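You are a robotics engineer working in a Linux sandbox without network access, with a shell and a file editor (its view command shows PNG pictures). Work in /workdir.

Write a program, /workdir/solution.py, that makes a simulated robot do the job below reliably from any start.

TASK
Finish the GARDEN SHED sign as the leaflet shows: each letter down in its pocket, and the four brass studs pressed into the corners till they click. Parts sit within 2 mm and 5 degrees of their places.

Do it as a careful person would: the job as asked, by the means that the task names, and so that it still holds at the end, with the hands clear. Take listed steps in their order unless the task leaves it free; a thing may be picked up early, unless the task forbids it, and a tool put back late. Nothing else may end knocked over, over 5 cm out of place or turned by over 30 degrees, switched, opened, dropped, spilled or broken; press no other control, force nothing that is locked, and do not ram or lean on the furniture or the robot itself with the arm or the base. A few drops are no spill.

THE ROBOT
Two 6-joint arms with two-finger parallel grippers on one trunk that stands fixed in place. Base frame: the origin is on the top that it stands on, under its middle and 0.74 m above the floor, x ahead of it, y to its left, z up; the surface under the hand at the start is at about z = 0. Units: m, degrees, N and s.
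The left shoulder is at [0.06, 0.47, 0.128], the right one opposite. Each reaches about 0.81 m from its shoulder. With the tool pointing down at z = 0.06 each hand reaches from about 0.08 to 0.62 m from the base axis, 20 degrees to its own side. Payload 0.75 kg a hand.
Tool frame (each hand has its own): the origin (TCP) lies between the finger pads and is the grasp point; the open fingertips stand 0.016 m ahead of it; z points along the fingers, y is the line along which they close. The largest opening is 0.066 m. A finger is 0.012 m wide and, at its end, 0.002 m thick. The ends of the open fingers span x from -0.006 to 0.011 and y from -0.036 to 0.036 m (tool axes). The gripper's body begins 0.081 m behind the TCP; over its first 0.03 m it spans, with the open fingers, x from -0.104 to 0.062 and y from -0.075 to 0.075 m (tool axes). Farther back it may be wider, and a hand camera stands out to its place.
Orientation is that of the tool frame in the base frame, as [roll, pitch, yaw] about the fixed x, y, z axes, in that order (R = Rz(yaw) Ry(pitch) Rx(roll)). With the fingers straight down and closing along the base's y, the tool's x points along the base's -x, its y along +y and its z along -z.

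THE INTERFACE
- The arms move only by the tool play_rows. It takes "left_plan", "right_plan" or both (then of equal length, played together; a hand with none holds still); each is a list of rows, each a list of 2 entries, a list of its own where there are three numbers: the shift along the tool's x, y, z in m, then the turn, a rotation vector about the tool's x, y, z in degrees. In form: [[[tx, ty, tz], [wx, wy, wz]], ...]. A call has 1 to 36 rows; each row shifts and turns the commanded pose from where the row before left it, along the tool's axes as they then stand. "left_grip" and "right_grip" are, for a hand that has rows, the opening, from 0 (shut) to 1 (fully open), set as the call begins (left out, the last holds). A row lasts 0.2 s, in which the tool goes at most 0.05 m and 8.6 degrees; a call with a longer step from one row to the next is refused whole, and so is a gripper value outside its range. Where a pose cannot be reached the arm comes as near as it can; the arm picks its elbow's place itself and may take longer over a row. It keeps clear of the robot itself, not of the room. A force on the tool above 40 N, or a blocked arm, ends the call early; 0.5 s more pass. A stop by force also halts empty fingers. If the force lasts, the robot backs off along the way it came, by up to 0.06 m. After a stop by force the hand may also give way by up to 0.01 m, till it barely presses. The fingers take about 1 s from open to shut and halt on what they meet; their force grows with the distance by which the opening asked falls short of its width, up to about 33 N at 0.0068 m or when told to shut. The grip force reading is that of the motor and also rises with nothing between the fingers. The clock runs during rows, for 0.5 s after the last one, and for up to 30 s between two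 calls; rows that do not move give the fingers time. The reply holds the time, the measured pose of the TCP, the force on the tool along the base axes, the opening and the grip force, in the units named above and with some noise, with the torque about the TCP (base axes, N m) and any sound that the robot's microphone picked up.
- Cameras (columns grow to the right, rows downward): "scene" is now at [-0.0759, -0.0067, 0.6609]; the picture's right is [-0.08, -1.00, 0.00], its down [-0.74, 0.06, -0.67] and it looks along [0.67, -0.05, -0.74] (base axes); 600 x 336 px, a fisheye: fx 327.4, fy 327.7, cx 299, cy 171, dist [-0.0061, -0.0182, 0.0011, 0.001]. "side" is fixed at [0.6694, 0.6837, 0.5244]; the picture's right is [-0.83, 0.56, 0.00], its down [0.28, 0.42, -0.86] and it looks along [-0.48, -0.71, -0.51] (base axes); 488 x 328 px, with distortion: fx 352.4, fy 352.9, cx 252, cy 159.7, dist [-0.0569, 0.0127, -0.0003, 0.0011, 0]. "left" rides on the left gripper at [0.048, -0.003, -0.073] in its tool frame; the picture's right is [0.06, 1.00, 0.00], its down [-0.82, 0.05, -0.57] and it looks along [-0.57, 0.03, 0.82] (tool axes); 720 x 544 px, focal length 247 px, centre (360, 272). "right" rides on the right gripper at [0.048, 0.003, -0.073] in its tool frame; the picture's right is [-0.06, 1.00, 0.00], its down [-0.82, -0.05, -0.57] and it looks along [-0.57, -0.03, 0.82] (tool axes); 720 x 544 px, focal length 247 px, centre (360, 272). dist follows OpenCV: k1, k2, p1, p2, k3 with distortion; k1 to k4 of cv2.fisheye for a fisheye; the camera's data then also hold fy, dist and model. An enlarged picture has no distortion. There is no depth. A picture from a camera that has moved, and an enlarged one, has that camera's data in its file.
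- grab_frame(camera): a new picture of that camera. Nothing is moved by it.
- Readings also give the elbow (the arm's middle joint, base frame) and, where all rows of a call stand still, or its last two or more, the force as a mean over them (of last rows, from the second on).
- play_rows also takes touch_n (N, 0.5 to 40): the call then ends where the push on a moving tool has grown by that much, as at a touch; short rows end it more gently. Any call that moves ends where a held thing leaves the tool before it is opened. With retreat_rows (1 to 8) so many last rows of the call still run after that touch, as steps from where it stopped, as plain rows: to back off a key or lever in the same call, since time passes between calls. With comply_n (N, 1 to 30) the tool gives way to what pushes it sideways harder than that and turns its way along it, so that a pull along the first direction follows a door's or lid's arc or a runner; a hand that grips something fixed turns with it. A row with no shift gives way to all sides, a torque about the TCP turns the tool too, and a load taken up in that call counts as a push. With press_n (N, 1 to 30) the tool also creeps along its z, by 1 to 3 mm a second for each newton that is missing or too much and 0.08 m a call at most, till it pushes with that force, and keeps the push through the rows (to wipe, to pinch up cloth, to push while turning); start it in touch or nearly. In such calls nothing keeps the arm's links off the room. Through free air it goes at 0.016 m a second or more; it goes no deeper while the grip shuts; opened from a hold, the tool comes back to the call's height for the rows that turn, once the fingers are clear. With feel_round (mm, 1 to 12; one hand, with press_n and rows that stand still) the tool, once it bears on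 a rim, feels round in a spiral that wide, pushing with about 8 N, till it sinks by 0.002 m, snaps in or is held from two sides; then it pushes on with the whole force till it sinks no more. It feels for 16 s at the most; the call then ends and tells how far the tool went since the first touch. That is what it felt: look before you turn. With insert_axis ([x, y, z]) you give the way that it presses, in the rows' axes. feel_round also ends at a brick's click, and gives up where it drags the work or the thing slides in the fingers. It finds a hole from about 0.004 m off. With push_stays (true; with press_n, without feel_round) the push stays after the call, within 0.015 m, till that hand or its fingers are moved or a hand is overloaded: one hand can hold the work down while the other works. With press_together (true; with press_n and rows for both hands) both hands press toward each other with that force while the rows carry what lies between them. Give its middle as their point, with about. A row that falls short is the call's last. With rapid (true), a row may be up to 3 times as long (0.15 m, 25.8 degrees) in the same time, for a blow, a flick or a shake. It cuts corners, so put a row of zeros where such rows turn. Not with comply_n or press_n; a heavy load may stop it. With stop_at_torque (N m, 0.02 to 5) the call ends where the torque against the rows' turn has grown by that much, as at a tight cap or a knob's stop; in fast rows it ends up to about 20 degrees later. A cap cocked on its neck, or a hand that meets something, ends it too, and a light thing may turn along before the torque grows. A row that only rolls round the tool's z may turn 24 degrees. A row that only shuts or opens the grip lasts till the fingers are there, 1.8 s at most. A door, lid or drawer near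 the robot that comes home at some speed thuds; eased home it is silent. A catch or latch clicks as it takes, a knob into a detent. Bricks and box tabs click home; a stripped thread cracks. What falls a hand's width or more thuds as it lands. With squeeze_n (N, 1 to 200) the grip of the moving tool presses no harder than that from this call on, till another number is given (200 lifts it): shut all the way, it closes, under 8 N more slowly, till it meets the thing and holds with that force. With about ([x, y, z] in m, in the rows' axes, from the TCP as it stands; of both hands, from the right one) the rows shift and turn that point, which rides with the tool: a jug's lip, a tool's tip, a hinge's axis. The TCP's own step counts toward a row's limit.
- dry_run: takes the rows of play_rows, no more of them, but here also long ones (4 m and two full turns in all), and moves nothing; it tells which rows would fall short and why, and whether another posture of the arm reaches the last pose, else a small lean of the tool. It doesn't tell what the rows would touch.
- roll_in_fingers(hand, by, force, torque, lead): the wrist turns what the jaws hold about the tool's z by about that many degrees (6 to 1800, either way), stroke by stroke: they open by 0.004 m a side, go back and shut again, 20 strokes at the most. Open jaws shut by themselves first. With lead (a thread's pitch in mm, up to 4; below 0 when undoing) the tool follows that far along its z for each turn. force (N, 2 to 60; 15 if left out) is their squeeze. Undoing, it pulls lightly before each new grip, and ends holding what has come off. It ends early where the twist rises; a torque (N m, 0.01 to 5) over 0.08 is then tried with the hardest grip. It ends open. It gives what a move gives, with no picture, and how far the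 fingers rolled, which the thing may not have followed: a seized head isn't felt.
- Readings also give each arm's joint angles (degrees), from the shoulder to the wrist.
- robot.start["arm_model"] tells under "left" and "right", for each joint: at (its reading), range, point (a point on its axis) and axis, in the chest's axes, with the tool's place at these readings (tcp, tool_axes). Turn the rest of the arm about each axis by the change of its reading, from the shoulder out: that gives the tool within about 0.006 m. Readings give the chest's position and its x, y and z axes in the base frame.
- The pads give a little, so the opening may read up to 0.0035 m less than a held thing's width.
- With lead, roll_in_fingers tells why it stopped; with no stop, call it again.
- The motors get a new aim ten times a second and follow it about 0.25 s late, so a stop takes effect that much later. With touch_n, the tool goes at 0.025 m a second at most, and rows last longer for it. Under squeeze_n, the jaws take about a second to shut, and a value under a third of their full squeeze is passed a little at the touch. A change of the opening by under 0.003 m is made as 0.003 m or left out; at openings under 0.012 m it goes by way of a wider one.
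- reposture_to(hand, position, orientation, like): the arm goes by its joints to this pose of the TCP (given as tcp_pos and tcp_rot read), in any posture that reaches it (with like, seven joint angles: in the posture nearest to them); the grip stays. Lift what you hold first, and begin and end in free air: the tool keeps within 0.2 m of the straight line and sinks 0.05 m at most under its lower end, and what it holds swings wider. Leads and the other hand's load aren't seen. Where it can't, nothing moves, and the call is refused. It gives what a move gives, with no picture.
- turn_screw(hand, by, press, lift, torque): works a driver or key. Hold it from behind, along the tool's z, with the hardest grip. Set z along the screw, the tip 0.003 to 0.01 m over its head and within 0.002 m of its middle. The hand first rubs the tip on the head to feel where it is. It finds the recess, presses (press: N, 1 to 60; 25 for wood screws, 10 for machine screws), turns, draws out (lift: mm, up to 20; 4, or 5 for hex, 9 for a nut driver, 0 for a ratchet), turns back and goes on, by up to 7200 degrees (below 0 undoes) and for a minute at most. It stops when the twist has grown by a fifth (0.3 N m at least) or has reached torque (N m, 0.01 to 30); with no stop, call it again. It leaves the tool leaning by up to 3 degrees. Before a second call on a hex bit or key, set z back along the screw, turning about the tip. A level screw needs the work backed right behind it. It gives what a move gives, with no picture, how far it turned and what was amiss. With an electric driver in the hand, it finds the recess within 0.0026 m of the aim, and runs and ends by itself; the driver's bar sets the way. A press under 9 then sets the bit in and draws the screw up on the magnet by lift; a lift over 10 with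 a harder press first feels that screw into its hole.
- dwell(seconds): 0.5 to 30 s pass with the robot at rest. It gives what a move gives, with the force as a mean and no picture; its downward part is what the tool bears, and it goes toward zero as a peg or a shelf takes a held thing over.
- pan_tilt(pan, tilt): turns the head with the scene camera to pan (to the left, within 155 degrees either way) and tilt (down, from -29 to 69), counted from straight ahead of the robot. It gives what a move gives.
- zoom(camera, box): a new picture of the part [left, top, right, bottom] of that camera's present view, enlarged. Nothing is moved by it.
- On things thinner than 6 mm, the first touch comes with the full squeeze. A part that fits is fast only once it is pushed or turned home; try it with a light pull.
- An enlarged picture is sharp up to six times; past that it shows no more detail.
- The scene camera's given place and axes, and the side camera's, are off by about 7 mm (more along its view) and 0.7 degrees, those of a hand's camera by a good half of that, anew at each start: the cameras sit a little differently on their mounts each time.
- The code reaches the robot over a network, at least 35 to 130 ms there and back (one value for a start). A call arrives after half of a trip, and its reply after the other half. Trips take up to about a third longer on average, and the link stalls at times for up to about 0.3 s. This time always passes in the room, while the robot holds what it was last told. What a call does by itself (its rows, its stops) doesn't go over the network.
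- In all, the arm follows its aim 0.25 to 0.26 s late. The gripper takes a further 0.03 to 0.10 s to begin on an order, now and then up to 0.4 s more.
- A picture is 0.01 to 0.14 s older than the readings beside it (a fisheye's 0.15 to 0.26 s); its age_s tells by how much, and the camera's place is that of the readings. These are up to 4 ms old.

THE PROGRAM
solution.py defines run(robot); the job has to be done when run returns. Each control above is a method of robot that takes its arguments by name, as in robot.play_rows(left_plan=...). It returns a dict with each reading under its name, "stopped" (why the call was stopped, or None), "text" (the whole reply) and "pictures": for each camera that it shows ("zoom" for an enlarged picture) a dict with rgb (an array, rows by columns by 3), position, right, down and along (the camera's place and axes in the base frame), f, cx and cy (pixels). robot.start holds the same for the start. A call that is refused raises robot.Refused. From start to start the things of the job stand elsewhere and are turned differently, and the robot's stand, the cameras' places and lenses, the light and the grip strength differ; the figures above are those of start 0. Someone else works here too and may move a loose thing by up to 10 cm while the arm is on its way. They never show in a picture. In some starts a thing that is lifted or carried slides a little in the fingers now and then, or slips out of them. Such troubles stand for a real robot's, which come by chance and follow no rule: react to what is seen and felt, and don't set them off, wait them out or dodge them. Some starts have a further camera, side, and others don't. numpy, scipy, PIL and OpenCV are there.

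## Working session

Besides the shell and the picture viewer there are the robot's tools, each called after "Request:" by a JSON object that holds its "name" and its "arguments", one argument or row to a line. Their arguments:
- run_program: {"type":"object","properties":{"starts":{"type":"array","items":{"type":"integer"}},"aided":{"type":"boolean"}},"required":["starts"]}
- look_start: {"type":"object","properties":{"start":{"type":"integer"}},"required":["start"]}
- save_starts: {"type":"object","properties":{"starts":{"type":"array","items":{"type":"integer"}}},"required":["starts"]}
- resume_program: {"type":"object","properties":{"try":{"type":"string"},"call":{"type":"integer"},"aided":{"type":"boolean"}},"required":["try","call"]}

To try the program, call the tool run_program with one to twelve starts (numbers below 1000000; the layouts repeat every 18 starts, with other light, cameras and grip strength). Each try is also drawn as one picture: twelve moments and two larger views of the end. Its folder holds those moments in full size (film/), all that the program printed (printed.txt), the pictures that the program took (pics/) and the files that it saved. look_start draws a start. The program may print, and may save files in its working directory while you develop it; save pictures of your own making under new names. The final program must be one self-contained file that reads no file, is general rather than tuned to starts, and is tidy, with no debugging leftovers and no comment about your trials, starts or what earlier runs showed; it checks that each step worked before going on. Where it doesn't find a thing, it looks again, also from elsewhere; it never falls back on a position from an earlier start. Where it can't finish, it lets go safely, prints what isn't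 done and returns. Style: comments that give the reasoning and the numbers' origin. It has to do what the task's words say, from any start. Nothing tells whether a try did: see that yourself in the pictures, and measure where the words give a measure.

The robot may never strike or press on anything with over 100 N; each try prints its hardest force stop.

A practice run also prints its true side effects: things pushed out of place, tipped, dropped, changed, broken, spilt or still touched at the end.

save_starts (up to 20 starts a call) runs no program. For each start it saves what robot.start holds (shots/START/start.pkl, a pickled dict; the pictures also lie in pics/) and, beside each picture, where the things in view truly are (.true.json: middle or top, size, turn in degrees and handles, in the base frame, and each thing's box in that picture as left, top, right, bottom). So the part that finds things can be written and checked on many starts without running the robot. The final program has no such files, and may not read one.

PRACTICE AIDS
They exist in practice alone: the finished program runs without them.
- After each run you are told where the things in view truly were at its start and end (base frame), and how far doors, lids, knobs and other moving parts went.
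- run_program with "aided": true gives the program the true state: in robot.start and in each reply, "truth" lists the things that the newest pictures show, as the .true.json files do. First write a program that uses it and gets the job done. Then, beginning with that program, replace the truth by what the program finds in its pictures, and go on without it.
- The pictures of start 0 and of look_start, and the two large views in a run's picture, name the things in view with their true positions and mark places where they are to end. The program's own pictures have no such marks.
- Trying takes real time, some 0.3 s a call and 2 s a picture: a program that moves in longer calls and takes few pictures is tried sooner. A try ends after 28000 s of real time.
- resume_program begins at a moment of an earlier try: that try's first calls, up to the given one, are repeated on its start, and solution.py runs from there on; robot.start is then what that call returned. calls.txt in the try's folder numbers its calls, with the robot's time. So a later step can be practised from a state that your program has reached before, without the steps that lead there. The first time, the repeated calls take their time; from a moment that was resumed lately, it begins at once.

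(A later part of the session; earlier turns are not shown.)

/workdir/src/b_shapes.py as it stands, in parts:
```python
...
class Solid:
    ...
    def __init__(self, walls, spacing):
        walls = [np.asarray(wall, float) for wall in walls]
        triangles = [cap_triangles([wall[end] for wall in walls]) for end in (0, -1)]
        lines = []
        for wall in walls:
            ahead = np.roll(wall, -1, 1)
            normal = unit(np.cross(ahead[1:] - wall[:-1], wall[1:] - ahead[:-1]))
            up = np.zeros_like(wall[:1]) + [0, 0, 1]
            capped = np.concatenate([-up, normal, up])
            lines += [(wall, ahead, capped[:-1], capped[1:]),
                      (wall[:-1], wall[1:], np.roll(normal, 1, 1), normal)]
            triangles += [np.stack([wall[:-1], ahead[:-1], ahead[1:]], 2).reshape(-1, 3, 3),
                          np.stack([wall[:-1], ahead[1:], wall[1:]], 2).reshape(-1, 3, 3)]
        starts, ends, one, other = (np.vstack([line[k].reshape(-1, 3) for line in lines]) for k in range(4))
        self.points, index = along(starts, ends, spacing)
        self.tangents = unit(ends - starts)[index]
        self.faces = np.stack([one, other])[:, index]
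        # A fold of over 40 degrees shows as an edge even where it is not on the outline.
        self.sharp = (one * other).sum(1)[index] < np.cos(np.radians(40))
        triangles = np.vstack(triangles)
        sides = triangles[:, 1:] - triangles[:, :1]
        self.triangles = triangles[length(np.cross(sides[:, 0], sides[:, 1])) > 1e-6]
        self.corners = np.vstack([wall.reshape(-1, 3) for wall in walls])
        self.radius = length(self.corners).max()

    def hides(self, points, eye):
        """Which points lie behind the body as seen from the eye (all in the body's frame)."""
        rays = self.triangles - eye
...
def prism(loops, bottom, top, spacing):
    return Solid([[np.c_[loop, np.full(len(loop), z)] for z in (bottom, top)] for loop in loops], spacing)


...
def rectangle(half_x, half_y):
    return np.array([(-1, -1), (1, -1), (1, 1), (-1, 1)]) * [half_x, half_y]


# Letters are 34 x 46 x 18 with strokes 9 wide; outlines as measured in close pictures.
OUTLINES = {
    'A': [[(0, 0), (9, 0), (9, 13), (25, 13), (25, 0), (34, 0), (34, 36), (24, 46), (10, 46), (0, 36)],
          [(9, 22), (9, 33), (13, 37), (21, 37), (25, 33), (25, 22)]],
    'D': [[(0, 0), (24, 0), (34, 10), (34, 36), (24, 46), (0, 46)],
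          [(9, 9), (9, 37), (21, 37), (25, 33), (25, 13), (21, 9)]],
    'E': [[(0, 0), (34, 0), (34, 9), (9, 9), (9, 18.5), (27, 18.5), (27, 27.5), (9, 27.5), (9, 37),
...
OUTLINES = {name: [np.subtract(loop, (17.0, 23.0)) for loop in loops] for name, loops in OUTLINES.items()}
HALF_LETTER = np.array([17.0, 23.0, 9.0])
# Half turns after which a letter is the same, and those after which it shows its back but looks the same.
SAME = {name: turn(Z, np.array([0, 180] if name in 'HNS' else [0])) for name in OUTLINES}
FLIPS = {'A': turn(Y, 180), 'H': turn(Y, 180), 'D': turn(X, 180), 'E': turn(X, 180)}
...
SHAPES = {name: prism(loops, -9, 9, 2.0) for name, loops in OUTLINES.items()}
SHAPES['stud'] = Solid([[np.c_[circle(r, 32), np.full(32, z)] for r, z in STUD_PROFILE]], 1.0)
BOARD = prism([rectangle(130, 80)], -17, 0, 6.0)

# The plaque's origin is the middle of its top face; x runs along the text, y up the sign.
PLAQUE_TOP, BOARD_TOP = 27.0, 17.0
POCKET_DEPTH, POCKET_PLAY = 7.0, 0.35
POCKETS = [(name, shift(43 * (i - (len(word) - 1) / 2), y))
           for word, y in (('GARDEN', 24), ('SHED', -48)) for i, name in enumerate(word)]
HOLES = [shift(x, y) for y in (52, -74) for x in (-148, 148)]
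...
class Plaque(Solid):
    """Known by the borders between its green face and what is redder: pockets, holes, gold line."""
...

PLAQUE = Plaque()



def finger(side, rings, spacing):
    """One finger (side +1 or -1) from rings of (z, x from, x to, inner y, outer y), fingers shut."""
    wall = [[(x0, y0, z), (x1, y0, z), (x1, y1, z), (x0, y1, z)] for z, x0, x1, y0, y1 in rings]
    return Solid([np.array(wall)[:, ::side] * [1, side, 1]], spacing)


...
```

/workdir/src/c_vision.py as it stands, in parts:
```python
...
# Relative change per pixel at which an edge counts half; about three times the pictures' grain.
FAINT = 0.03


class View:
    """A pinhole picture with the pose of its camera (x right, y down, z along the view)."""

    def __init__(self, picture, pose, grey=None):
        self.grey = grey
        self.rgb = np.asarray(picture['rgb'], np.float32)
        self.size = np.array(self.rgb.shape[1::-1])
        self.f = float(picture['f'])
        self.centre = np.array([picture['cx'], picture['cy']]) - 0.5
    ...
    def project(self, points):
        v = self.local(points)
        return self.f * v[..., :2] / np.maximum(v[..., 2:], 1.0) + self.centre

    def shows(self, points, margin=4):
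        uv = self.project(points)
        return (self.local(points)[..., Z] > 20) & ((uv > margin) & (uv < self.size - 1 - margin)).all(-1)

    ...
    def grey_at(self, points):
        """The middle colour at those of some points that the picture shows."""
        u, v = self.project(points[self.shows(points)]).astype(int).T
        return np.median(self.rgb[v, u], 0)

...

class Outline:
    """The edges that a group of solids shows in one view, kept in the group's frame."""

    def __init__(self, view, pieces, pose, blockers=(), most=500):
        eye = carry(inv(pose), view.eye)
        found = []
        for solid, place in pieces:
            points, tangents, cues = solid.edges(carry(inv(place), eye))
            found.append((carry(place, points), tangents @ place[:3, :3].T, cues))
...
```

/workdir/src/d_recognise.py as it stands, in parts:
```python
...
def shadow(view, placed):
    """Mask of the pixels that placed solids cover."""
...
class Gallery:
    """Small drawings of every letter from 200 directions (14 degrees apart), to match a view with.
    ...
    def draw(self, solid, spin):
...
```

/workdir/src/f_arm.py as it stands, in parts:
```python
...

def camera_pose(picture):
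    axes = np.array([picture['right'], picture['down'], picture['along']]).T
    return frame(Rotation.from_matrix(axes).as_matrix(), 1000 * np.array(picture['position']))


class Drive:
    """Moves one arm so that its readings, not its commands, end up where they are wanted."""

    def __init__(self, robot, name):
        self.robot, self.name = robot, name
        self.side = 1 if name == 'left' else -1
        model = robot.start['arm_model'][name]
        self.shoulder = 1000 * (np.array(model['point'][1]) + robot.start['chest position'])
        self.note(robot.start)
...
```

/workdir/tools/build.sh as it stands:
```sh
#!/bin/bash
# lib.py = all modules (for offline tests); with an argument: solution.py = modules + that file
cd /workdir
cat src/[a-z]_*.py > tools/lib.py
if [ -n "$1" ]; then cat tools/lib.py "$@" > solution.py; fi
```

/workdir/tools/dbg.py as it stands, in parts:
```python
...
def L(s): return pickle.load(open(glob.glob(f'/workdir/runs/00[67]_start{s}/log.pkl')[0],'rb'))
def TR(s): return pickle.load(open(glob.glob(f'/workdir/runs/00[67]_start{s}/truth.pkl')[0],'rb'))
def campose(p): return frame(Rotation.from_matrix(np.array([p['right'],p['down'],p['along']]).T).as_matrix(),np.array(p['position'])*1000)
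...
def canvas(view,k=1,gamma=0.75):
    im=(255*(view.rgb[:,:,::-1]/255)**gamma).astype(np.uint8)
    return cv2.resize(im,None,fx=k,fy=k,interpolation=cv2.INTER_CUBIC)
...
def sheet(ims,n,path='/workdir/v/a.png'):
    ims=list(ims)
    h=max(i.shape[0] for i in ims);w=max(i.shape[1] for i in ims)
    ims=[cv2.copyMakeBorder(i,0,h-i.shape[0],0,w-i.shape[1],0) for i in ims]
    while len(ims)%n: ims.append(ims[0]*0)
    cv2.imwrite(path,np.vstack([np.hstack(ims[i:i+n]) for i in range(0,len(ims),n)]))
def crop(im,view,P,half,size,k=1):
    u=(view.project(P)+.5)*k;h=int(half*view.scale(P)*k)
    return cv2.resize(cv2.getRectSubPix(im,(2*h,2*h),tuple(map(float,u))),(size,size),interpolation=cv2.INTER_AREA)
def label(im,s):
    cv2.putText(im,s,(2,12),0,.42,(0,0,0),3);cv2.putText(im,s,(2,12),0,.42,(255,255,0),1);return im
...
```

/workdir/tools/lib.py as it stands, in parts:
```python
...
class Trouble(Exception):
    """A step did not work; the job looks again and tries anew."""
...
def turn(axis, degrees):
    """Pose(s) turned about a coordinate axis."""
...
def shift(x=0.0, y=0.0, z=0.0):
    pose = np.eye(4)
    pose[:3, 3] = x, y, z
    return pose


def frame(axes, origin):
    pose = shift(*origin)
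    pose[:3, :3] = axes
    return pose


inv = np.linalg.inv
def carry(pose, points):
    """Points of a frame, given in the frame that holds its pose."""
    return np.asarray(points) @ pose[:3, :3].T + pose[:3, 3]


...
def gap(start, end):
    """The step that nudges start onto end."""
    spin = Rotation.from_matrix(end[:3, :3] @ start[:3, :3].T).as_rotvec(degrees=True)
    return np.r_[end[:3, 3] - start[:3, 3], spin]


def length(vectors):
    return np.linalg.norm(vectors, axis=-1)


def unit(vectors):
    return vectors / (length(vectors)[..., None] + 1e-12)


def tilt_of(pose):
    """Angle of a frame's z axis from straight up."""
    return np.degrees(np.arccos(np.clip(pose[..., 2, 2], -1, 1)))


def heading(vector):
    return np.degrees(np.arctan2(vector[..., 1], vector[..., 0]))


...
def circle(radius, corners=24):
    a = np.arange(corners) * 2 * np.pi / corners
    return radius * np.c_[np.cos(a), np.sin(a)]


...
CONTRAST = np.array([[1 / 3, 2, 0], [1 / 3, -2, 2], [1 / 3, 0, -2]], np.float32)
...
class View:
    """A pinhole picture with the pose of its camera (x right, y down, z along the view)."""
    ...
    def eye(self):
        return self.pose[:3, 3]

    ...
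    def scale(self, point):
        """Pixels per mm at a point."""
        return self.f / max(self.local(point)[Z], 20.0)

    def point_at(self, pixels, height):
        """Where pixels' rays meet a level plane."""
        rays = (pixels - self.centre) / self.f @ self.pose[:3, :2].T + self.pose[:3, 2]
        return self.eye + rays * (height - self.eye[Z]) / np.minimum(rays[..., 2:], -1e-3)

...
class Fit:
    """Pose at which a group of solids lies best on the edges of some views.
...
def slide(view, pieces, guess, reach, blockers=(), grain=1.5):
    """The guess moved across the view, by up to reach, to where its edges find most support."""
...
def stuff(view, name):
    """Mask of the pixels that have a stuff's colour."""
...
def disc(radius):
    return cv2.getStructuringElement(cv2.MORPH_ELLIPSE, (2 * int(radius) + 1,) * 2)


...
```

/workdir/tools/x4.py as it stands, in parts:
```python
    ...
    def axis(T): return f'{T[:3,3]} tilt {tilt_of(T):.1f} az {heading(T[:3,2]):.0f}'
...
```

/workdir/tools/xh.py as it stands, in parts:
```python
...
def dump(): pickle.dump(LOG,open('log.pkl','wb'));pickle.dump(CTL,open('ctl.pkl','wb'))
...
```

```bash
cd /workdir && cat >> tools/dbg.py <<'EOF'
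def hgrey(lg,h):
    e=[e for e in lg if e['cam']==h and e['tag']=='board'][0];v=View(e['pic'],campose(e['pic']));s=1 if h=='left' else -1
    px=v.rgb[::4,::4].reshape(-1,3);px=px[(px.mean(1)>70)&(px.mean(1)<235)];lo=np.log(px)@CONTRAST
    px=px[(lo[:,1]>-.3)&(lo[:,2]>-.35)];lo=np.log(px)@CONTRAST
    return np.median(px[lo[:,2]<np.percentile(lo[:,2],30)],0)
EOF
cat > tools/t.py <<'EOF'
from dbg import *
ims=[]
for s in range(18,36):
    lg=L(s);g={h:hgrey(lg,h) for h in('left','right')}
    for e in lg:
        t=e['tag']
        if not isinstance(t,dict) or 'stud' not in t['name']: continue
        v=View(e['pic'],campose(e['pic']),g[e['cam']]);c=np.array(t['centre'])*1000;k=v.scale(c)
        m=cv2.morphologyEx(stuff(v,'brass'),cv2.MORPH_OPEN,disc(1*k))
        d=cv2.GaussianBlur(m.astype(np.float32),(0,0),5*k);u=np.array(np.unravel_index(d.argmax(),d.shape)[::-1]);P=v.point_at(u,c[2])
        im=canvas(v);cv2.drawContours(im,cv2.findContours(m,cv2.RETR_LIST,cv2.CHAIN_APPROX_NONE)[0],-1,(255,0,0),1)
        ims.append(label(crop(im,v,P,20,156),f'{s} {t["tilt"]} {d.max():.2f}'))
sheet(ims,12)
EOF
python tools/t.py
```

```text
(no output)
```

View /workdir/v/a.png

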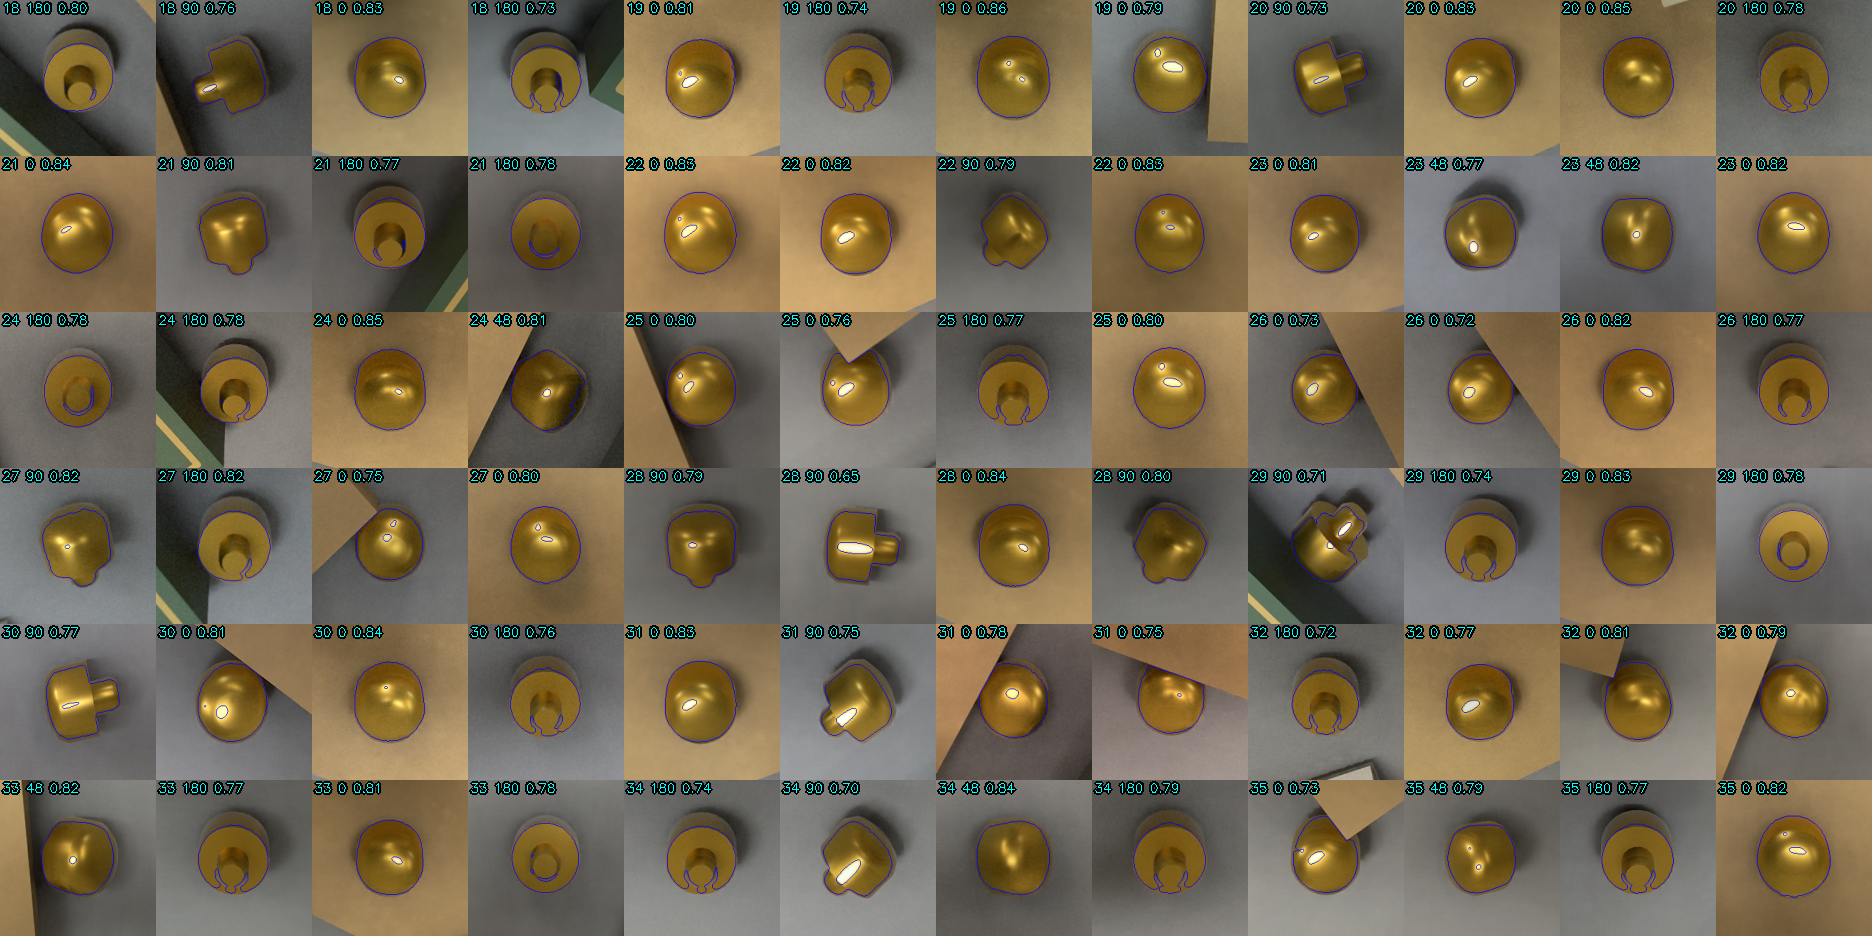

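```bash
cd /workdir && python - <<'EOF'
p='/workdir/src/b_shapes.py';s=open(p).read()
s=s.replace('''        self.radius = length(self.corners).max()
''','''        self.radius = length(self.corners).max()
        self.middle = (self.corners.max(0) + self.corners.min(0)) / 2
        self.half = np.ptp(self.corners, axis=0) / 2
''')
s=s.replace('''BOARD = prism([rectangle(130, 80)], -17, 0, 6.0)
''','''BOARD = block(130, 80, -17, 0)
''')
s=s.replace('''# Letters are 34''','''def block(half_x, half_y, bottom, top):
    return prism([rectangle(half_x, half_y)], bottom, top, 6.0)


def clearance(points, placed, far=40.0):
    """Distance of points, up to far, from the table and from the boxes round placed solids."""
    flat = points.reshape(-1, 3)
    room = np.minimum(flat[:, Z], far)
    low, high = flat.min(0) - far, flat.max(0) + far
    for solid, pose in placed:
        middle, extent = carry(pose, solid.middle), abs(pose[:3, :3]) @ solid.half
        if (middle + extent > low).all() and (middle - extent < high).all():
            near = np.flatnonzero(flat[:, Z] < middle[Z] + extent[Z] + far)
            out = abs((flat[near] - middle) @ pose[:3, :3]) - solid.half
            room[near] = np.minimum(room[near], length(np.maximum(out, 0)) + np.minimum(out.max(1), 0))
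    return room.reshape(points.shape[:-1])


def underside(name, pose):
    """How far a part turned like this reaches below its origin."""
    return -(pose[..., 2, :3] @ SHAPES[name].corners.T).min(-1)


# Letters are 34''')
s=s.replace("HALF_LETTER = np.array([17.0, 23.0, 9.0])\n","")
s=s.replace('''PLAQUE = Plaque()


''','''PLAQUE = Plaque()
# Its body and its arch, as things to keep clear of.
PLAQUE_BLOCKS = [(block(168, 83, -PLAQUE_TOP, 0), shift(y=-11)), (block(80, 11, -PLAQUE_TOP, 0), shift(y=83))]
# Where each part ends, in the plaque's frame, and how deep it is in by then.
PLACES = ([(name, place @ shift(z=9 - POCKET_DEPTH)) for name, place in POCKETS]
          + [('stud', place @ shift(z=4)) for place in HOLES])
DEPTHS = {name: POCKET_DEPTH for name in OUTLINES} | {'stud': 6.5}

''')
open(p,'w').write(s)
EOF
cat >> src/d_recognise.py <<'EOF'


def alone(name):
    return [(SHAPES[name], np.eye(4))]


def colour_of(view, name):
    """Mask of a part's colour, without the thin seams where two other colours blend."""
    return cv2.morphologyEx(stuff(view, 'brass' if name == 'stud' else 'cream'), cv2.MORPH_OPEN, disc(2))


def merit(view, name, fit, colour):
    """How well a fit explains a view: edges found against edges missed, and outline against colour."""
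    inside = shadow(view, [(SHAPES[name], fit.pose)])
    rim = cv2.dilate(inside, disc(4 * view.scale(fit.pose[:3, 3]))) - inside
    # Brass mirrors its surroundings along its outline, so colour that is missing there says little.
    wrong = (rim & colour).sum() + (inside > colour).sum() * (0.3 if name == 'stud' else 1)
    return (fit.score - 0.4) * fit.count / 100 - 2 * wrong / max(inside.sum(), 1)


def which_letter(gallery, view, point, names, blockers, colour):
    """Fits of the named letters near a point, as (merit, name, fit), best first."""
    guesses = [guess for guess in gallery.guesses(view, point, colour) if guess[1] in names]
    fits = [(name, Fit([view], alone(name), pose, [6, 6, 6, 12, 12, 12], 2.5, blockers))
            for match, name, pose in guesses[:12] if match >= 0.7 * guesses[0][0]]
    return sorted(((merit(view, name, fit, colour), name, fit) for name, fit in fits), key=lambda found: -found[0])


# A stud comes to rest upright, on its dome, on peg and rim (48 degrees by its profile) or on its side.
STUD_RESTS = [np.eye(4), turn(Y, 180)] + [turn(Z, way) @ turn(Y, tilt) for tilt in (48, 90) for way in range(0, 360, 30)]


def stud_fits(view, point, blockers):
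    """For each way that a stud rests, its fit near a point and that fit's merit."""
    colour = colour_of(view, 'stud')
    found = []
    for rest in STUD_RESTS:
        guess = shift(*point) @ rest
        start = slide(view, alone('stud'), guess, 3.5, blockers, grain=0.7)[0]
        fit = Fit([view], alone('stud'), guess, [4, 4, 4, 1, 1, 15], 0.8, blockers, start)
        found.append((merit(view, 'stud', fit, colour), fit))
    return found
EOF
tools/build.sh
cat > tools/t.py <<'EOF'
from dbg import *
out=[]
for s in range(18,36):
    lg=L(s);g={h:hgrey(lg,h) for h in('left','right')}
    for e in lg:
        t=e['tag']
        if not isinstance(t,dict) or 'stud' not in t['name']: continue
        v=View(e['pic'],campose(e['pic']),g[e['cam']]);c=np.array(t['centre'])*1000;k=v.scale(c)
        m=colour_of(v,'stud')
        d=cv2.GaussianBlur(m.astype(np.float32),(0,0),5*k);u=np.array(np.unravel_index(d.argmax(),d.shape)[::-1]);P=v.eye+unit(v.point_at(u,c[2])-v.eye)*length(c-v.eye)
        t0=time.time();F=stud_fits(v,P,[]);dt=time.time()-t0
        cl=np.array([0,180]+[48]*12+[90]*12);mm=np.array([f[0] for f in F]);i=mm.argmax()
        a=mm[cl==t['tilt']].max();b=mm[cl!=t['tilt']].max()
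        out.append((round(a-b,2),s,t['tilt'],int(cl[i]),round(a,2),round(float(F[i][1].score),2)))
print(dt);print(*sorted(out)[:24],sep='\n')
EOF
python tools/t.py | sed 's/np.float64//g'
```

```text
0.5200245380401611
((-0.13), 20, 0, 180, (0.38), 0.7)
((-0.13), 27, 0, 180, (0.22), 0.66)
((-0.13), 31, 0, 180, (0.25), 0.67)
((-0.12), 24, 0, 180, (0.37), 0.69)
((-0.12), 26, 0, 180, (0.15), 0.62)
((-0.09), 26, 0, 180, (0.18), 0.62)
((-0.08), 30, 0, 180, (0.32), 0.68)
((-0.05), 19, 0, 180, (0.35), 0.66)
((-0.05), 27, 0, 180, (0.33), 0.64)
((-0.04), 31, 0, 180, (0.07), 0.55)
((-0.03), 25, 0, 180, (0.26), 0.61)
((-0.01), 30, 0, 180, (0.4), 0.65)
((-0.0), 32, 0, 180, (0.27), 0.61)
((0.01), 25, 0, 0, (0.34), 0.92)
((0.01), 26, 0, 0, (0.37), 0.93)
((0.02), 19, 0, 0, (0.3), 0.95)
((0.02), 19, 0, 0, (0.4), 0.96)
((0.03), 23, 0, 0, (0.33), 0.89)
((0.03), 32, 0, 0, (0.28), 0.88)
((0.03), 35, 0, 0, (0.31), 0.87)
((0.04), 22, 0, 0, (0.39), 0.95)
((0.04), 28, 0, 0, (0.37), 0.92)
((0.04), 32, 0, 0, (0.34), 0.93)
((0.06), 25, 0, 0, (0.17), 0.79)
```

```bash
cd /workdir && cat > tools/t.py <<'EOF'
from dbg import *
out=[]
for s in range(18,36):
    lg=L(s);g={h:hgrey(lg,h) for h in('left','right')}
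    for e in lg:
        t=e['tag']
        if not isinstance(t,dict) or 'stud' not in t['name']: continue
        v=View(e['pic'],campose(e['pic']),g[e['cam']]);c=np.array(t['centre'])*1000;k=v.scale(c)
        m=colour_of(v,'stud')
        d=cv2.GaussianBlur(m.astype(np.float32),(0,0),5*k);u=np.array(np.unravel_index(d.argmax(),d.shape)[::-1]);P=v.eye+unit(v.point_at(u,c[2])-v.eye)*length(c-v.eye)
        F=stud_fits(v,P,[])
        out.append((s,t['tilt'],np.array([(m,f.score,f.count) for m,f in F])))
pickle.dump(out,open('/tmp/o.pkl','wb'))
cl=np.array([0,180]+[48]*12+[90]*12)
for th in(.4,.5,.6,.7):
    R=[]
    for s,t,A in out:
        mm=A[:,0]-(th-.4)*A[:,2]/100;R.append((round(float(mm[cl==t].max()-mm[cl!=t].max()),2),s,t,int(cl[cl!=t][mm[cl!=t].argmax()])))
    print(th,sorted(R)[:10])
for c in(0,48,90,180): print(c,np.array([A[cl==t][A[cl==t,0].argmax(),1] for s,t,A in out if t==c]))
EOF
python tools/t.py
```

```text
0.4 [(-0.13, 20, 0, 180), (-0.13, 27, 0, 180), (-0.13, 31, 0, 180), (-0.12, 24, 0, 180), (-0.12, 26, 0, 180), (-0.09, 26, 0, 180), (-0.08, 30, 0, 180), (-0.05, 19, 0, 180), (-0.05, 27, 0, 180), (-0.04, 31, 0, 180)]
0.5 [(-0.03, 26, 0, 180), (-0.03, 27, 0, 180), (-0.03, 31, 0, 180), (-0.02, 20, 0, 180), (-0.02, 24, 0, 180), (0.0, 26, 0, 180), (0.02, 30, 0, 180), (0.03, 31, 0, 48), (0.04, 19, 0, 48), (0.05, 25, 0, 48)]
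0.6 [(0.03, 31, 0, 48), (0.04, 19, 0, 48), (0.05, 25, 0, 48), (0.06, 31, 0, 180), (0.06, 32, 0, 48), (0.07, 23, 0, 48), (0.07, 24, 0, 48), (0.07, 26, 0, 180), (0.07, 27, 0, 180), (0.07, 32, 0, 48)]
0.7 [(0.0, 18, 180, 0), (0.03, 31, 0, 48), (0.04, 19, 0, 48), (0.04, 29, 180, 0), (0.05, 25, 0, 48), (0.05, 29, 180, 0), (0.06, 32, 0, 48), (0.06, 32, 0, 48), (0.06, 34, 180, 0), (0.07, 23, 0, 48)]
0 [0.93 0.96 0.96 0.95 0.94 0.95 0.93 0.91 0.94 0.95 0.92 0.89 0.93 0.86 0.79 0.92 0.79 0.75 0.93 0.84 0.9  0.92 0.95 0.94 0.95 0.93 0.84 0.72 0.93 0.88 0.88 0.93 0.83 0.87]
48 [0.93 0.89 0.89 0.93 0.94 0.95]
90 [0.81 0.72 0.87 0.81 0.84 0.89 0.81 0.89 0.77 0.85 0.83 0.86]
180 [0.78 0.85 0.79 0.79 0.83 0.82 0.82 0.9  0.81 0.82 0.82 0.75 0.8  0.82 0.81 0.8  0.8  0.81 0.77 0.83]
```

```bash
cd /workdir && sed -i 's/return (fit.score - 0.4) \* fit.count/return (fit.score - 0.6) * fit.count/' src/d_recognise.py && python - <<'EOF'
p='/workdir/src/f_arm.py';s=open(p).read()
a=s.index('def camera_pose');b=s.index('class Drive')
cp=s[a:b];s=s[:a]+s[b:];open(p,'w').write(s)
p='/workdir/src/c_vision.py';s=open(p).read()
s=s.replace('class View:',cp+'class View:');open(p,'w').write(s)
EOF
cat > src/e_scene.py <<'EOF'


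# ---------------------------------------------------------------- what lies where

# The stretch of the table that the arms can work on, as a chart with 2 mm cells.
CELL = 2.0
CHART = np.dstack(np.meshgrid(np.arange(50, 680, CELL), np.arange(-630, 630, CELL), indexing='ij'))
# The mast of the head camera with its foot, and the arms' pedestals.
ROBOT = [(block(95, 75, 0, 700), shift(-85))] + [(block(95, 95, 0, 170), shift(60, y)) for y in (470, -470)]


def chart(view, mask, height):
    """A view's mask laid out on the table, as if all in it were at one height."""
    points = np.dstack([CHART, np.full(CHART.shape[:2], height)])
    return cv2.remap(mask, view.project(points).astype(np.float32), None, cv2.INTER_NEAREST) * view.shows(points)


def patches(view, name, height, least):
    """The chart's points in each patch of a stuff that is over least mm² large, largest first."""
    mask = cv2.morphologyEx(chart(view, stuff(view, name), height), cv2.MORPH_OPEN, disc(1))
    count, labels, stats, _ = cv2.connectedComponentsWithStats(cv2.morphologyEx(mask, cv2.MORPH_CLOSE, disc(2)))
    areas = stats[:, cv2.CC_STAT_AREA] * CELL ** 2
    return [CHART[labels == k] for k in sorted(range(1, count), key=lambda k: -areas[k]) if areas[k] > least]


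def footprint(points, height):
    """Pose (x along the longer side) and half sizes of the smallest rectangle round points."""
    (x, y), sides, angle = cv2.minAreaRect(points.astype(np.float32))
    return shift(x, y, height) @ turn(Z, angle + 90 * (sides[0] < sides[1])), np.sort(sides)[::-1] / 2


def blobs(view, mask, height, width, least):
    """Points where a mask is dense over about this width, densest first."""
    density = cv2.GaussianBlur(chart(view, mask, height).astype(np.float32), (0, 0), width / 4 / CELL)
    peaks = (density > least) & (density >= cv2.dilate(density, disc(width / 2 / CELL)))
    return [np.r_[point, height] for point in CHART[peaks][np.argsort(-density[peaks])]]


def levelled(pose, height=None):
    """The pose laid level, with its heading kept."""
    x, y, z = pose[:3, 3]
    return shift(x, y, z if height is None else height) @ turn(Z, heading(pose[:3, 0]))


class Part:
    """A loose letter or stud; it is sure once it is beyond doubt what it is and how it lies."""

    def __init__(self, name, pose, sure=False):
        self.name, self.pose, self.sure = name, pose, sure

    @property
    def point(self):
        return self.pose[:3, 3]


class Scene:
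    """The things on the table, as last seen."""

    def __init__(self, robot):
        self.robot = robot
        self.gallery = Gallery()
        self.eye = None  # pose of the head camera
        self.plaque = None
        self.boards, self.bystanders = [], []
        self.parts = []
        self.filled = set()  # indices of PLACES

    def seated(self, but=None):
        """The parts in the plaque, in its frame."""
        return [(SHAPES[PLACES[k][0]], PLACES[k][1]) for k in self.filled if k != but]

    def supports(self):
        return self.boards + [(solid, self.plaque @ place) for solid, place in PLAQUE_BLOCKS + self.seated()]

    def loose(self, but=None):
        return [(SHAPES[part.name], part.pose) for part in self.parts if part is not but]

    def solids(self, but=None):
        return self.supports() + self.loose(but) + self.bystanders + ROBOT

    def wanted(self):
        return [name for k, (name, _) in enumerate(PLACES) if k not in self.filled]

    def bare(self, room):
        """Points of the table with this much room all round."""
        points = np.pad(CHART[25:250:8, 120:-120:8].reshape(-1, 2), ((0, 0), (0, 1)))
        return points[clearance(points + [0, 0, 8], self.solids(), room, table=False) >= room]

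    def overview(self):
        """Enlarged pictures of the head camera, joined into one view of the whole chart."""
        whole = self.robot.grab_frame(camera='scene')['pictures']['scene']
        size = np.array(whole['rgb'].shape[1::-1])
        tiles = []
        for y in (340, -340, 0):
            # In a fisheye the distance from the picture's centre goes with the angle off its axis.
            ray = carry(inv(camera_pose(whole)), [290, y, 0])
            middle = [whole['cx'], whole['cy']] + whole['f'] * unit(ray[:2]) * np.arctan2(length(ray[:2]), ray[Z])
            half = whole['f'] * np.array([0.25, 0.31])
            box = np.r_[np.maximum(middle - half, 0), np.minimum(middle + half, size)].round()
            tiles.append(self.robot.zoom(camera='scene', box=box.tolist())['pictures']['zoom'])
        return mosaic(tiles, camera_pose(whole) if self.eye is None else self.eye)

    def survey(self, view):
        """Bring everything up to date from the head camera's view."""
        view.grey = view.grey_at(np.array([(x, y, 0) for x in (100, 130) for y in range(-320, 321, 20)]))
        self.find_plaque(view)
        self.find_furniture(view)
        for k in sorted(self.filled):
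            name, place = PLACES[k]
            inside = shadow(view, [(SHAPES[name], self.plaque @ place)])
            if (inside & colour_of(view, name)).sum() < 0.4 * inside.sum():
                self.filled.remove(k)
        self.parts = [part for part in self.parts if part.name == 'stud' or self.still_there(view, part)]
        self.find_parts(view)

    def find_plaque(self, view):
        green = patches(view, 'green', PLAQUE_TOP, 15000)
        if not green:
            raise Trouble('the plaque is not in sight')
        pieces = [(PLAQUE, np.eye(4))] + self.seated()
        rough = footprint(green[0], PLAQUE_TOP)[0]
        tilt = 2 if self.eye is None else 0.1
        fits = [Fit([view], pieces, guess, [15, 15, 8 * tilt, tilt, tilt, 3], 3.5,
                    start=slide(view, pieces, guess, 22, grain=2)[0])
                for guess in rough @ turn(Z, np.array([0, -2.5, 2.5, 180, 177.5, 182.5]))]
        best = max(fits, key=lambda fit: fit.score)
        if best.score < 0.5:
            raise Trouble('the plaque is not plain to see')
        self.plaque = levelled(best.pose, PLAQUE_TOP)
        if self.eye is None:
            # The camera's given pose is a little off; the plaque lies level at a known height.
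            self.eye = view.pose = self.plaque @ inv(best.pose) @ view.pose

    def find_furniture(self, view):
        self.boards, self.bystanders = [], []
        for points in patches(view, 'wood', BOARD_TOP, 15000):
            guess = footprint(points, BOARD_TOP)[0]
            fit = Fit([view], [(BOARD, np.eye(4))], guess, [8, 8, 0.01, 0.01, 0.01, 2], 6, self.loose())
            self.boards.append((BOARD, fit.pose))
        for points in patches(view, 'blue', 15, 2000):
            pose, half = footprint(points, 0)
            self.bystanders.append((block(*half, 0, 30), pose))
        for points in patches(view, 'paper', 0, 12000)[:1]:
            # The leaflet, 420 wide and 330 tall, leans back by 36 degrees from its foot.
            foot = np.percentile(points[:, X], 1.5)
            middle = np.percentile(points[abs(points[:, X] - foot - 15) < 15, Y], [2, 98]).mean()
            self.bystanders.append((block(5, 215, -5, 335), shift(foot + 3, middle) @ turn(Y, 36)))

    def blockers(self, but=None):
        """What may hide a loose part."""
        return self.supports() + self.loose(but)

    def still_there(self, view, part):
        fit = Fit([view], alone(part.name), part.pose, [4, 4, 1, 2, 2, 3], 2.5, self.blockers(part))
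        return fit.score > GOOD and length(gap(part.pose, fit.pose)) < 6

    def rest(self, name, pose, eye):
        """A pose moved along the line of sight to where the part touches what it lies on."""
        steps = unit(pose[:3, 3] - eye) * np.arange(-45, 30, 0.5)[:, None]
        room = clearance(carry(pose, SHAPES[name].points) + steps[:, None], self.supports()).min(1)
        return shift(*steps[np.argmax(room < 0)]) @ pose

    def letter_from(self, view, name, fit):
        """The pose of a fitted letter: on its support, and with its front the likelier way."""
        pose = fit.pose
        if name in FLIPS:
            # A letter that stands on its side has slid off a board and turned its front away from it.
            away = unit(np.diff([clearance(carry(pose, [[0, 0, z]]) * [1, 1, 0] + [0, 0, 8], self.boards, 80, False)[0]
                                 for z in (-9, 9)]))[0]
            if pose[2, 2] + 0.15 * away < 0:
                pose = pose @ FLIPS[name]
        return self.rest(name, levelled(pose) if tilt_of(pose) < 7 else pose, view.eye)

    def strangers(self, view, name, hidden=()):
        """Where a view shows a part's colour that no known thing accounts for, and that colour."""
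        known = self.loose() + [(solid, self.plaque @ place) for solid, place in self.seated()] + self.bystanders
        margin = 4 * view.f / view.eye[Z]
        colour = colour_of(view, name) & (1 - cv2.dilate(shadow(view, [*known, *hidden]), disc(margin)))
        return blobs(view, colour, 12, 16, 0.3) if name == 'stud' else blobs(view, colour, 24, 44, 0.3)

    def find_parts(self, view, hidden=()):
        """Add the parts in a view that aren't known yet."""
        names = set(self.wanted()) - {'stud'}
        tried = []
        while names:
            # Letters that lie close together make one blob; each one found uncovers the next.
            points = [point for point in self.strangers(view, 'A', hidden)
                      if all(length(point - other) > 8 for other in tried)]
            if not points or len(tried) > 24:
                break
            tried.append(points[0])
            found = which_letter(self.gallery, view, points[0], names, [*self.blockers(), *hidden], colour_of(view, 'A'))
            if found and found[0][2].score > 0.45:
                best, name, fit = found[0]
                pose = self.letter_from(view, name, fit)
                rival = max([other[0] for other in found if other[1] != name], default=-9)
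                if all(length(part.point - pose[:3, 3]) > 17 for part in self.parts):
                    self.parts.append(Part(name, pose, tilt_of(pose) < 1 and fit.score > GOOD and best > rival + 0.15))
        self.parts += [Part('stud', shift(*point)) for point in self.strangers(view, 'stud', hidden)]
EOF
python - <<'EOF'
p='/workdir/src/b_shapes.py';s=open(p).read()
s=s.replace('''def clearance(points, placed, far=40.0):''','''def clearance(points, placed, far=40.0, table=True):''')
s=s.replace('''    room = np.minimum(flat[:, Z], far)
''','''    room = np.minimum(flat[:, Z], far) if table else np.full(len(flat), float(far))
''')
open(p,'w').write(s)
p='/workdir/src/c_vision.py';s=open(p).read()
s=s.replace('''FAINT = 0.03
''','''FAINT = 0.03
# A shape that is truly there finds 0.7 to 0.95 of its edges in a picture, a wrong one about 0.5.
GOOD = 0.6
''')
s=s.replace('''class Outline:''','''def mosaic(tiles, pose):
    """One view made of enlarged pictures that were all taken from the same pose."""
    f = max(tile['f'] for tile in tiles)
    corners = np.array([(np.array([(0, 0), tile['rgb'].shape[1::-1]]) - (tile['cx'], tile['cy'])) * f / tile['f']
                        for tile in tiles])
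    centre = -corners[:, 0].min(0)
    width, height = (corners[:, 1].max(0) + centre).astype(int)
    rgb = np.zeros((height, width, 3), np.uint8)
    for tile, corner in zip(tiles, corners[:, 0]):
        k = f / tile['f']
        cv2.warpAffine(np.ascontiguousarray(tile['rgb'], np.uint8), np.c_[k * np.eye(2), corner + centre + (k - 1) / 2],
                       (width, height), rgb, cv2.INTER_LINEAR, cv2.BORDER_TRANSPARENT)
    return View({'rgb': rgb, 'f': f, 'cx': centre[0], 'cy': centre[1]}, pose)


class Outline:''')
open(p,'w').write(s)
EOF
tools/build.sh
cat >> tools/dbg.py <<'EOF'
_G=[]
def scene_of(s):
    import lib
    lg=L(s)
    if not _G: _G.append(Gallery());lib.Gallery=lambda:_G[0]
    sc=Scene(None);v=mosaic([lg[k]['pic'] for k in (2,4,3)],campose(lg[2]['pic']));sc.survey(v);return sc,v
EOF
cat > tools/t.py <<'EOF'
from dbg import *
ims=[]
for s in range(18,36):
    t0=time.time();sc,v=scene_of(s);dt=time.time()-t0;tr=TR(s)
    t=[t for t in tr if 'plaque' in t['name']][0];PL=shift(t['centre'][0]*1000,t['centre'][1]*1000,27)@turn(Z,t['yaw']);W=PL@inv(sc.plaque)
    msg=f'{s} {dt:.1f}s plq {gap(PL,sc.plaque)[[0,1,5]]} boards {len(sc.boards)} by {len(sc.bystanders)} '
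    used=[];E=[]
    for t in tr:
        c=np.array(t['centre'])*1000
        if 'cut' in t['name'] or 'stud' in t['name']:
            n='stud' if 'stud' in t['name'] else t['name'][4].upper()
            p=min(sc.parts,key=lambda p:length(carry(W,p.point)-c));e=carry(W,p.point)-c
            if length(e)>18: msg+=f' MISSING {n} {c}';continue
            used.append(p)
            if p.name!=n: msg+=f' WRONG {n}->{p.name}'
            elif n!='stud':
                E.append(length(e))
                if abs(tilt_of(p.pose)-t['tilt'])>5 or length(e)>4: msg+=f' {n} tilt {t["tilt"]}->{tilt_of(p.pose):.0f} e{e}'
                if t['tilt']==0 and not p.sure: msg+=f' unsure {n}'
    for p in sc.parts:
        if p not in used: msg+=f' EXTRA {p.name} {p.point}'
    print(msg,f'emax {max(E):.1f}')
    im=canvas(v)
    for so,po in sc.solids()[:-3]: draw(im,v,[(so,np.eye(4))],po)
    ims.append(cv2.resize(im[100:680],None,fx=.6,fy=.6,interpolation=cv2.INTER_AREA))
    pickle.dump(dict(plaque=sc.plaque,boards=[p for _,p in sc.boards],by=[(s_.half,s_.middle,p) for s_,p in sc.bystanders],parts=[(p.name,p.pose,p.sure) for p in sc.parts],W=W),open(f'/tmp/sc{s}.pkl','wb'))
sheet([ims[i] for i in(0,2,8,13,15,17)],2)
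EOF
python tools/t.py
```

```text
18 3.5s plq [-6.77 -0.46 -0.43] boards 2 by 2  MISSING E [ 294. -431.   19.] EXTRA R [660.95 540.05  17.46] emax 0.8
19 2.9s plq [10.14  6.06  0.01] boards 2 by 2  EXTRA N [667.95 544.02  26.58] emax 1.9
20 3.1s plq [-7.02 -0.98 -0.29] boards 2 by 2  EXTRA G [681.47 546.46  18.99] EXTRA R [647.93 535.74  28.15] EXTRA stud [478. 270.  12.] EXTRA stud [478. 272.  12.] emax 2.0
21 3.0s plq [-1.92 14.64  0.55] boards 2 by 2  EXTRA E [678.48 613.01  23.38] EXTRA D [656.14 608.97  21.9 ] emax 3.7
22 3.0s plq [-3.93 -9.48  0.03] boards 2 by 2  EXTRA stud [470. 352.  12.] emax 1.4
23 3.3s plq [-2.17 -3.72 -0.65] boards 2 by 2  EXTRA G [694.68 545.96  21.32] EXTRA R [664.86 540.46  21.11] emax 3.2
24 2.6s plq [-0.53 -2.62  0.52] boards 2 by 2  E tilt 32->37 e[-4.6   4.31  1.77] emax 6.5
25 2.8s plq [ 1.9  -9.3   0.56] boards 2 by 2  MISSING H [ 534. -258.   17.] EXTRA H [ 519.66 -259.98   34.14] emax 2.9
26 2.7s plq [14.36  0.15  0.76] boards 2 by 2  R tilt 44->44 e[-2.55 -2.03  3.3 ] EXTRA stud [498. 298.  12.] emax 4.6
27 2.9s plq [ 5.06 -3.04  0.24] boards 2 by 2  G tilt 43->43 e[-4.12  0.85  0.79] EXTRA S [689.99 541.32  21.26] EXTRA R [663.   537.86  24.81] EXTRA stud [ 254. -250.   12.] emax 4.3
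28 2.5s plq [ 9.27 13.18  0.64] boards 2 by 2  emax 2.1
29 3.4s plq [-10.28  -7.34  -0.62] boards 2 by 2  EXTRA R [686.92 533.96  18.02] EXTRA D [684.74 136.64  18.71] EXTRA R [650.16 525.99  28.23] emax 0.6
30 3.3s plq [-18.31   3.97   0.6 ] boards 2 by 2  EXTRA R [688.73 568.92  19.92] EXTRA R [633.62 543.98  26.57] EXTRA E [657.63 532.42  23.17] emax 1.1
31 2.7s plq [ 4.97 -4.04  0.05] boards 2 by 2  MISSING S [ 521. -417.   18.] EXTRA G [ 511.8  -409.67   35.66] EXTRA stud [498. 274.  12.] EXTRA stud [ 400. -252.   12.] emax 0.6
32 3.1s plq [ 1.78 -0.45  0.6 ] boards 2 by 2  EXTRA E [691.84 549.61  19.81] EXTRA E [654.42 542.2   26.72] emax 2.2
33 5.3s plq [ 3.82 -4.34  0.9 ] boards 2 by 2  MISSING S [ 509. -148.   18.] EXTRA E [621.45 210.74  29.05] EXTRA A [594.67 239.48  26.09] EXTRA D [676.59 102.48  24.98] EXTRA S [639.79  90.08  23.87] EXTRA N [587.   160.74  28.02] EXTRA E [597.04 105.82  26.02] emax 2.6
34 3.4s plq [-5.41 12.55  0.8 ] boards 2 by 2  MISSING stud [ 345. -475.    8.] EXTRA N [687.54 565.11  17.64] EXTRA R [654.58 560.96  20.83] emax 2.1
35 3.0s plq [-2.01 -1.09 -0.69] boards 2 by 2  EXTRA E [670.69 546.76  18.99] emax 3.3
```

View /workdir/v/a.png

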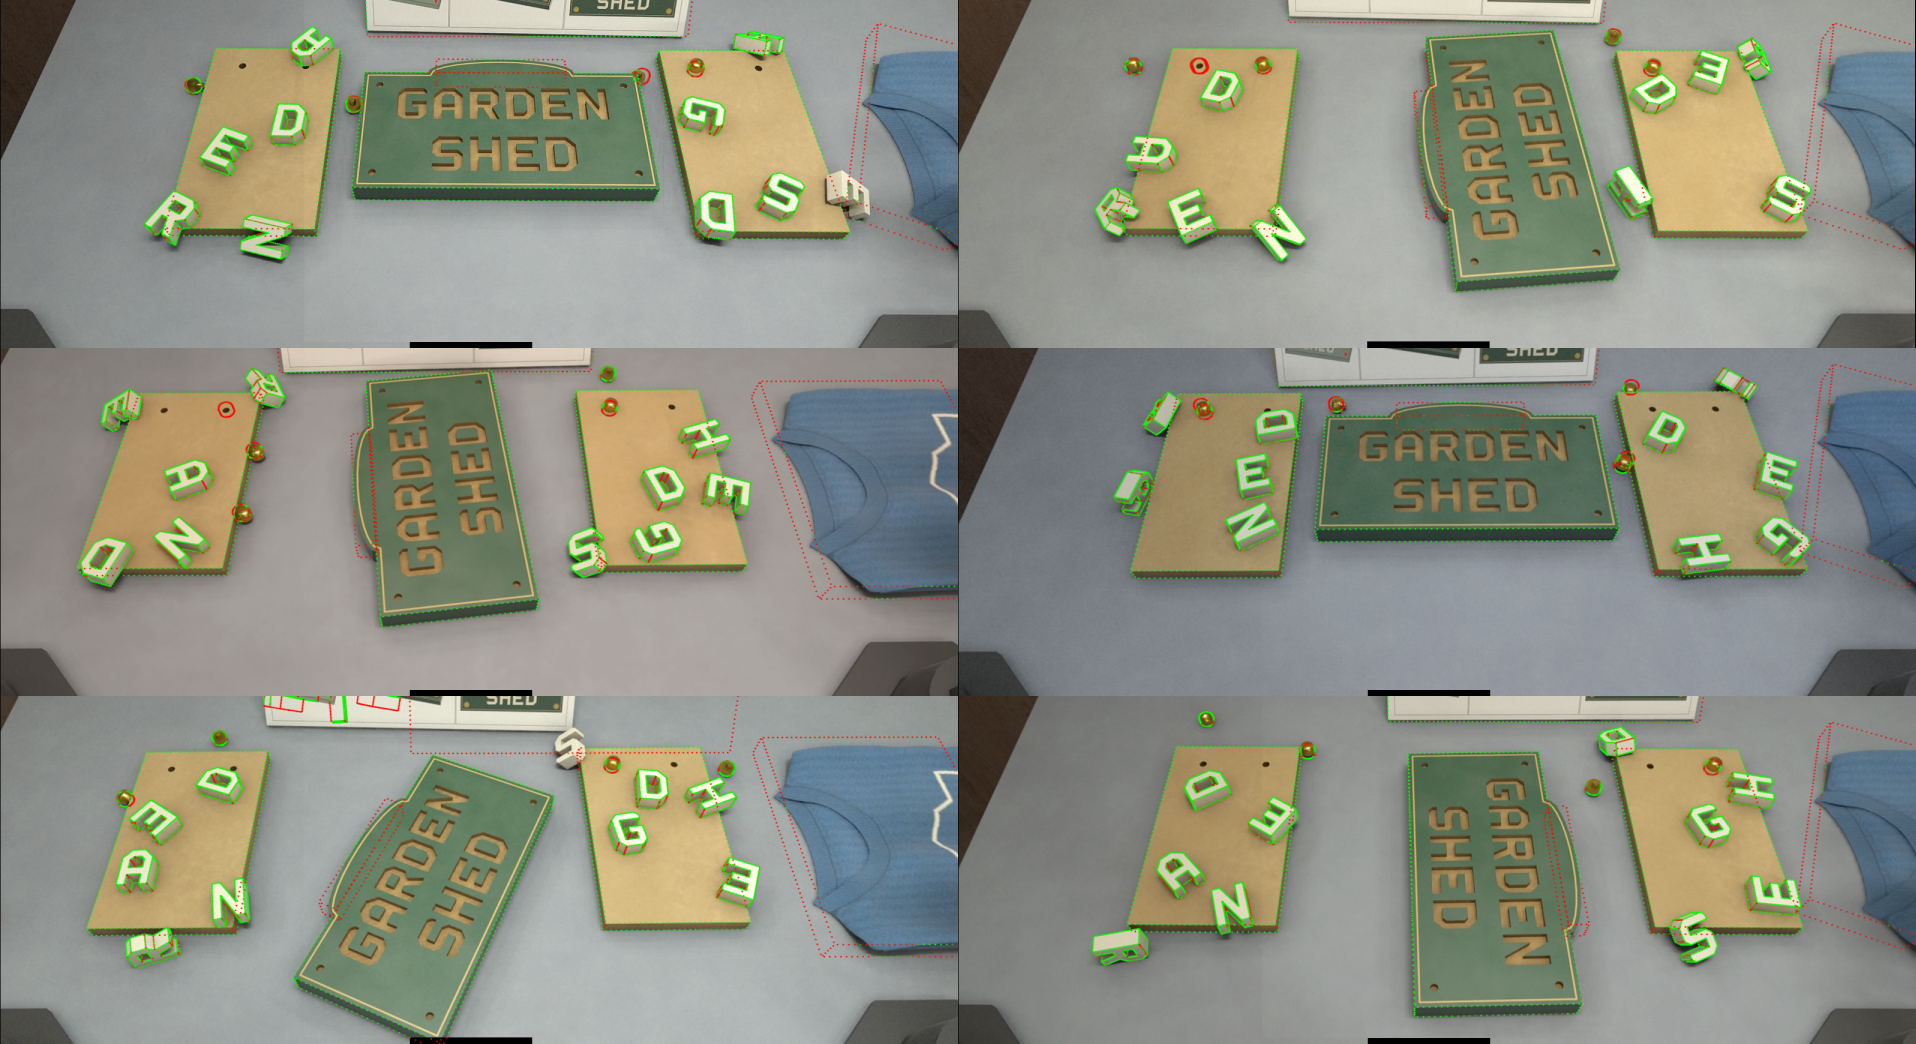

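```bash
cd /workdir && cat > tools/t2.py <<'EOF'
from dbg import *
ims=[]
for s in (20,30):
    sc,v=scene_of(s);im=canvas(v);im[...,0]=np.where(colour_of(v,'A'),255,im[...,0])
    for x in range(100,701,100):
        for y in range(-600,601,100): cv2.circle(im,tuple(v.project([x,y,0.]).astype(int).tolist()),2,(0,0,255),-1)
    ims.append(im)
sheet(ims,1)
EOF
python tools/t2.py
```

```text
(no output)
```

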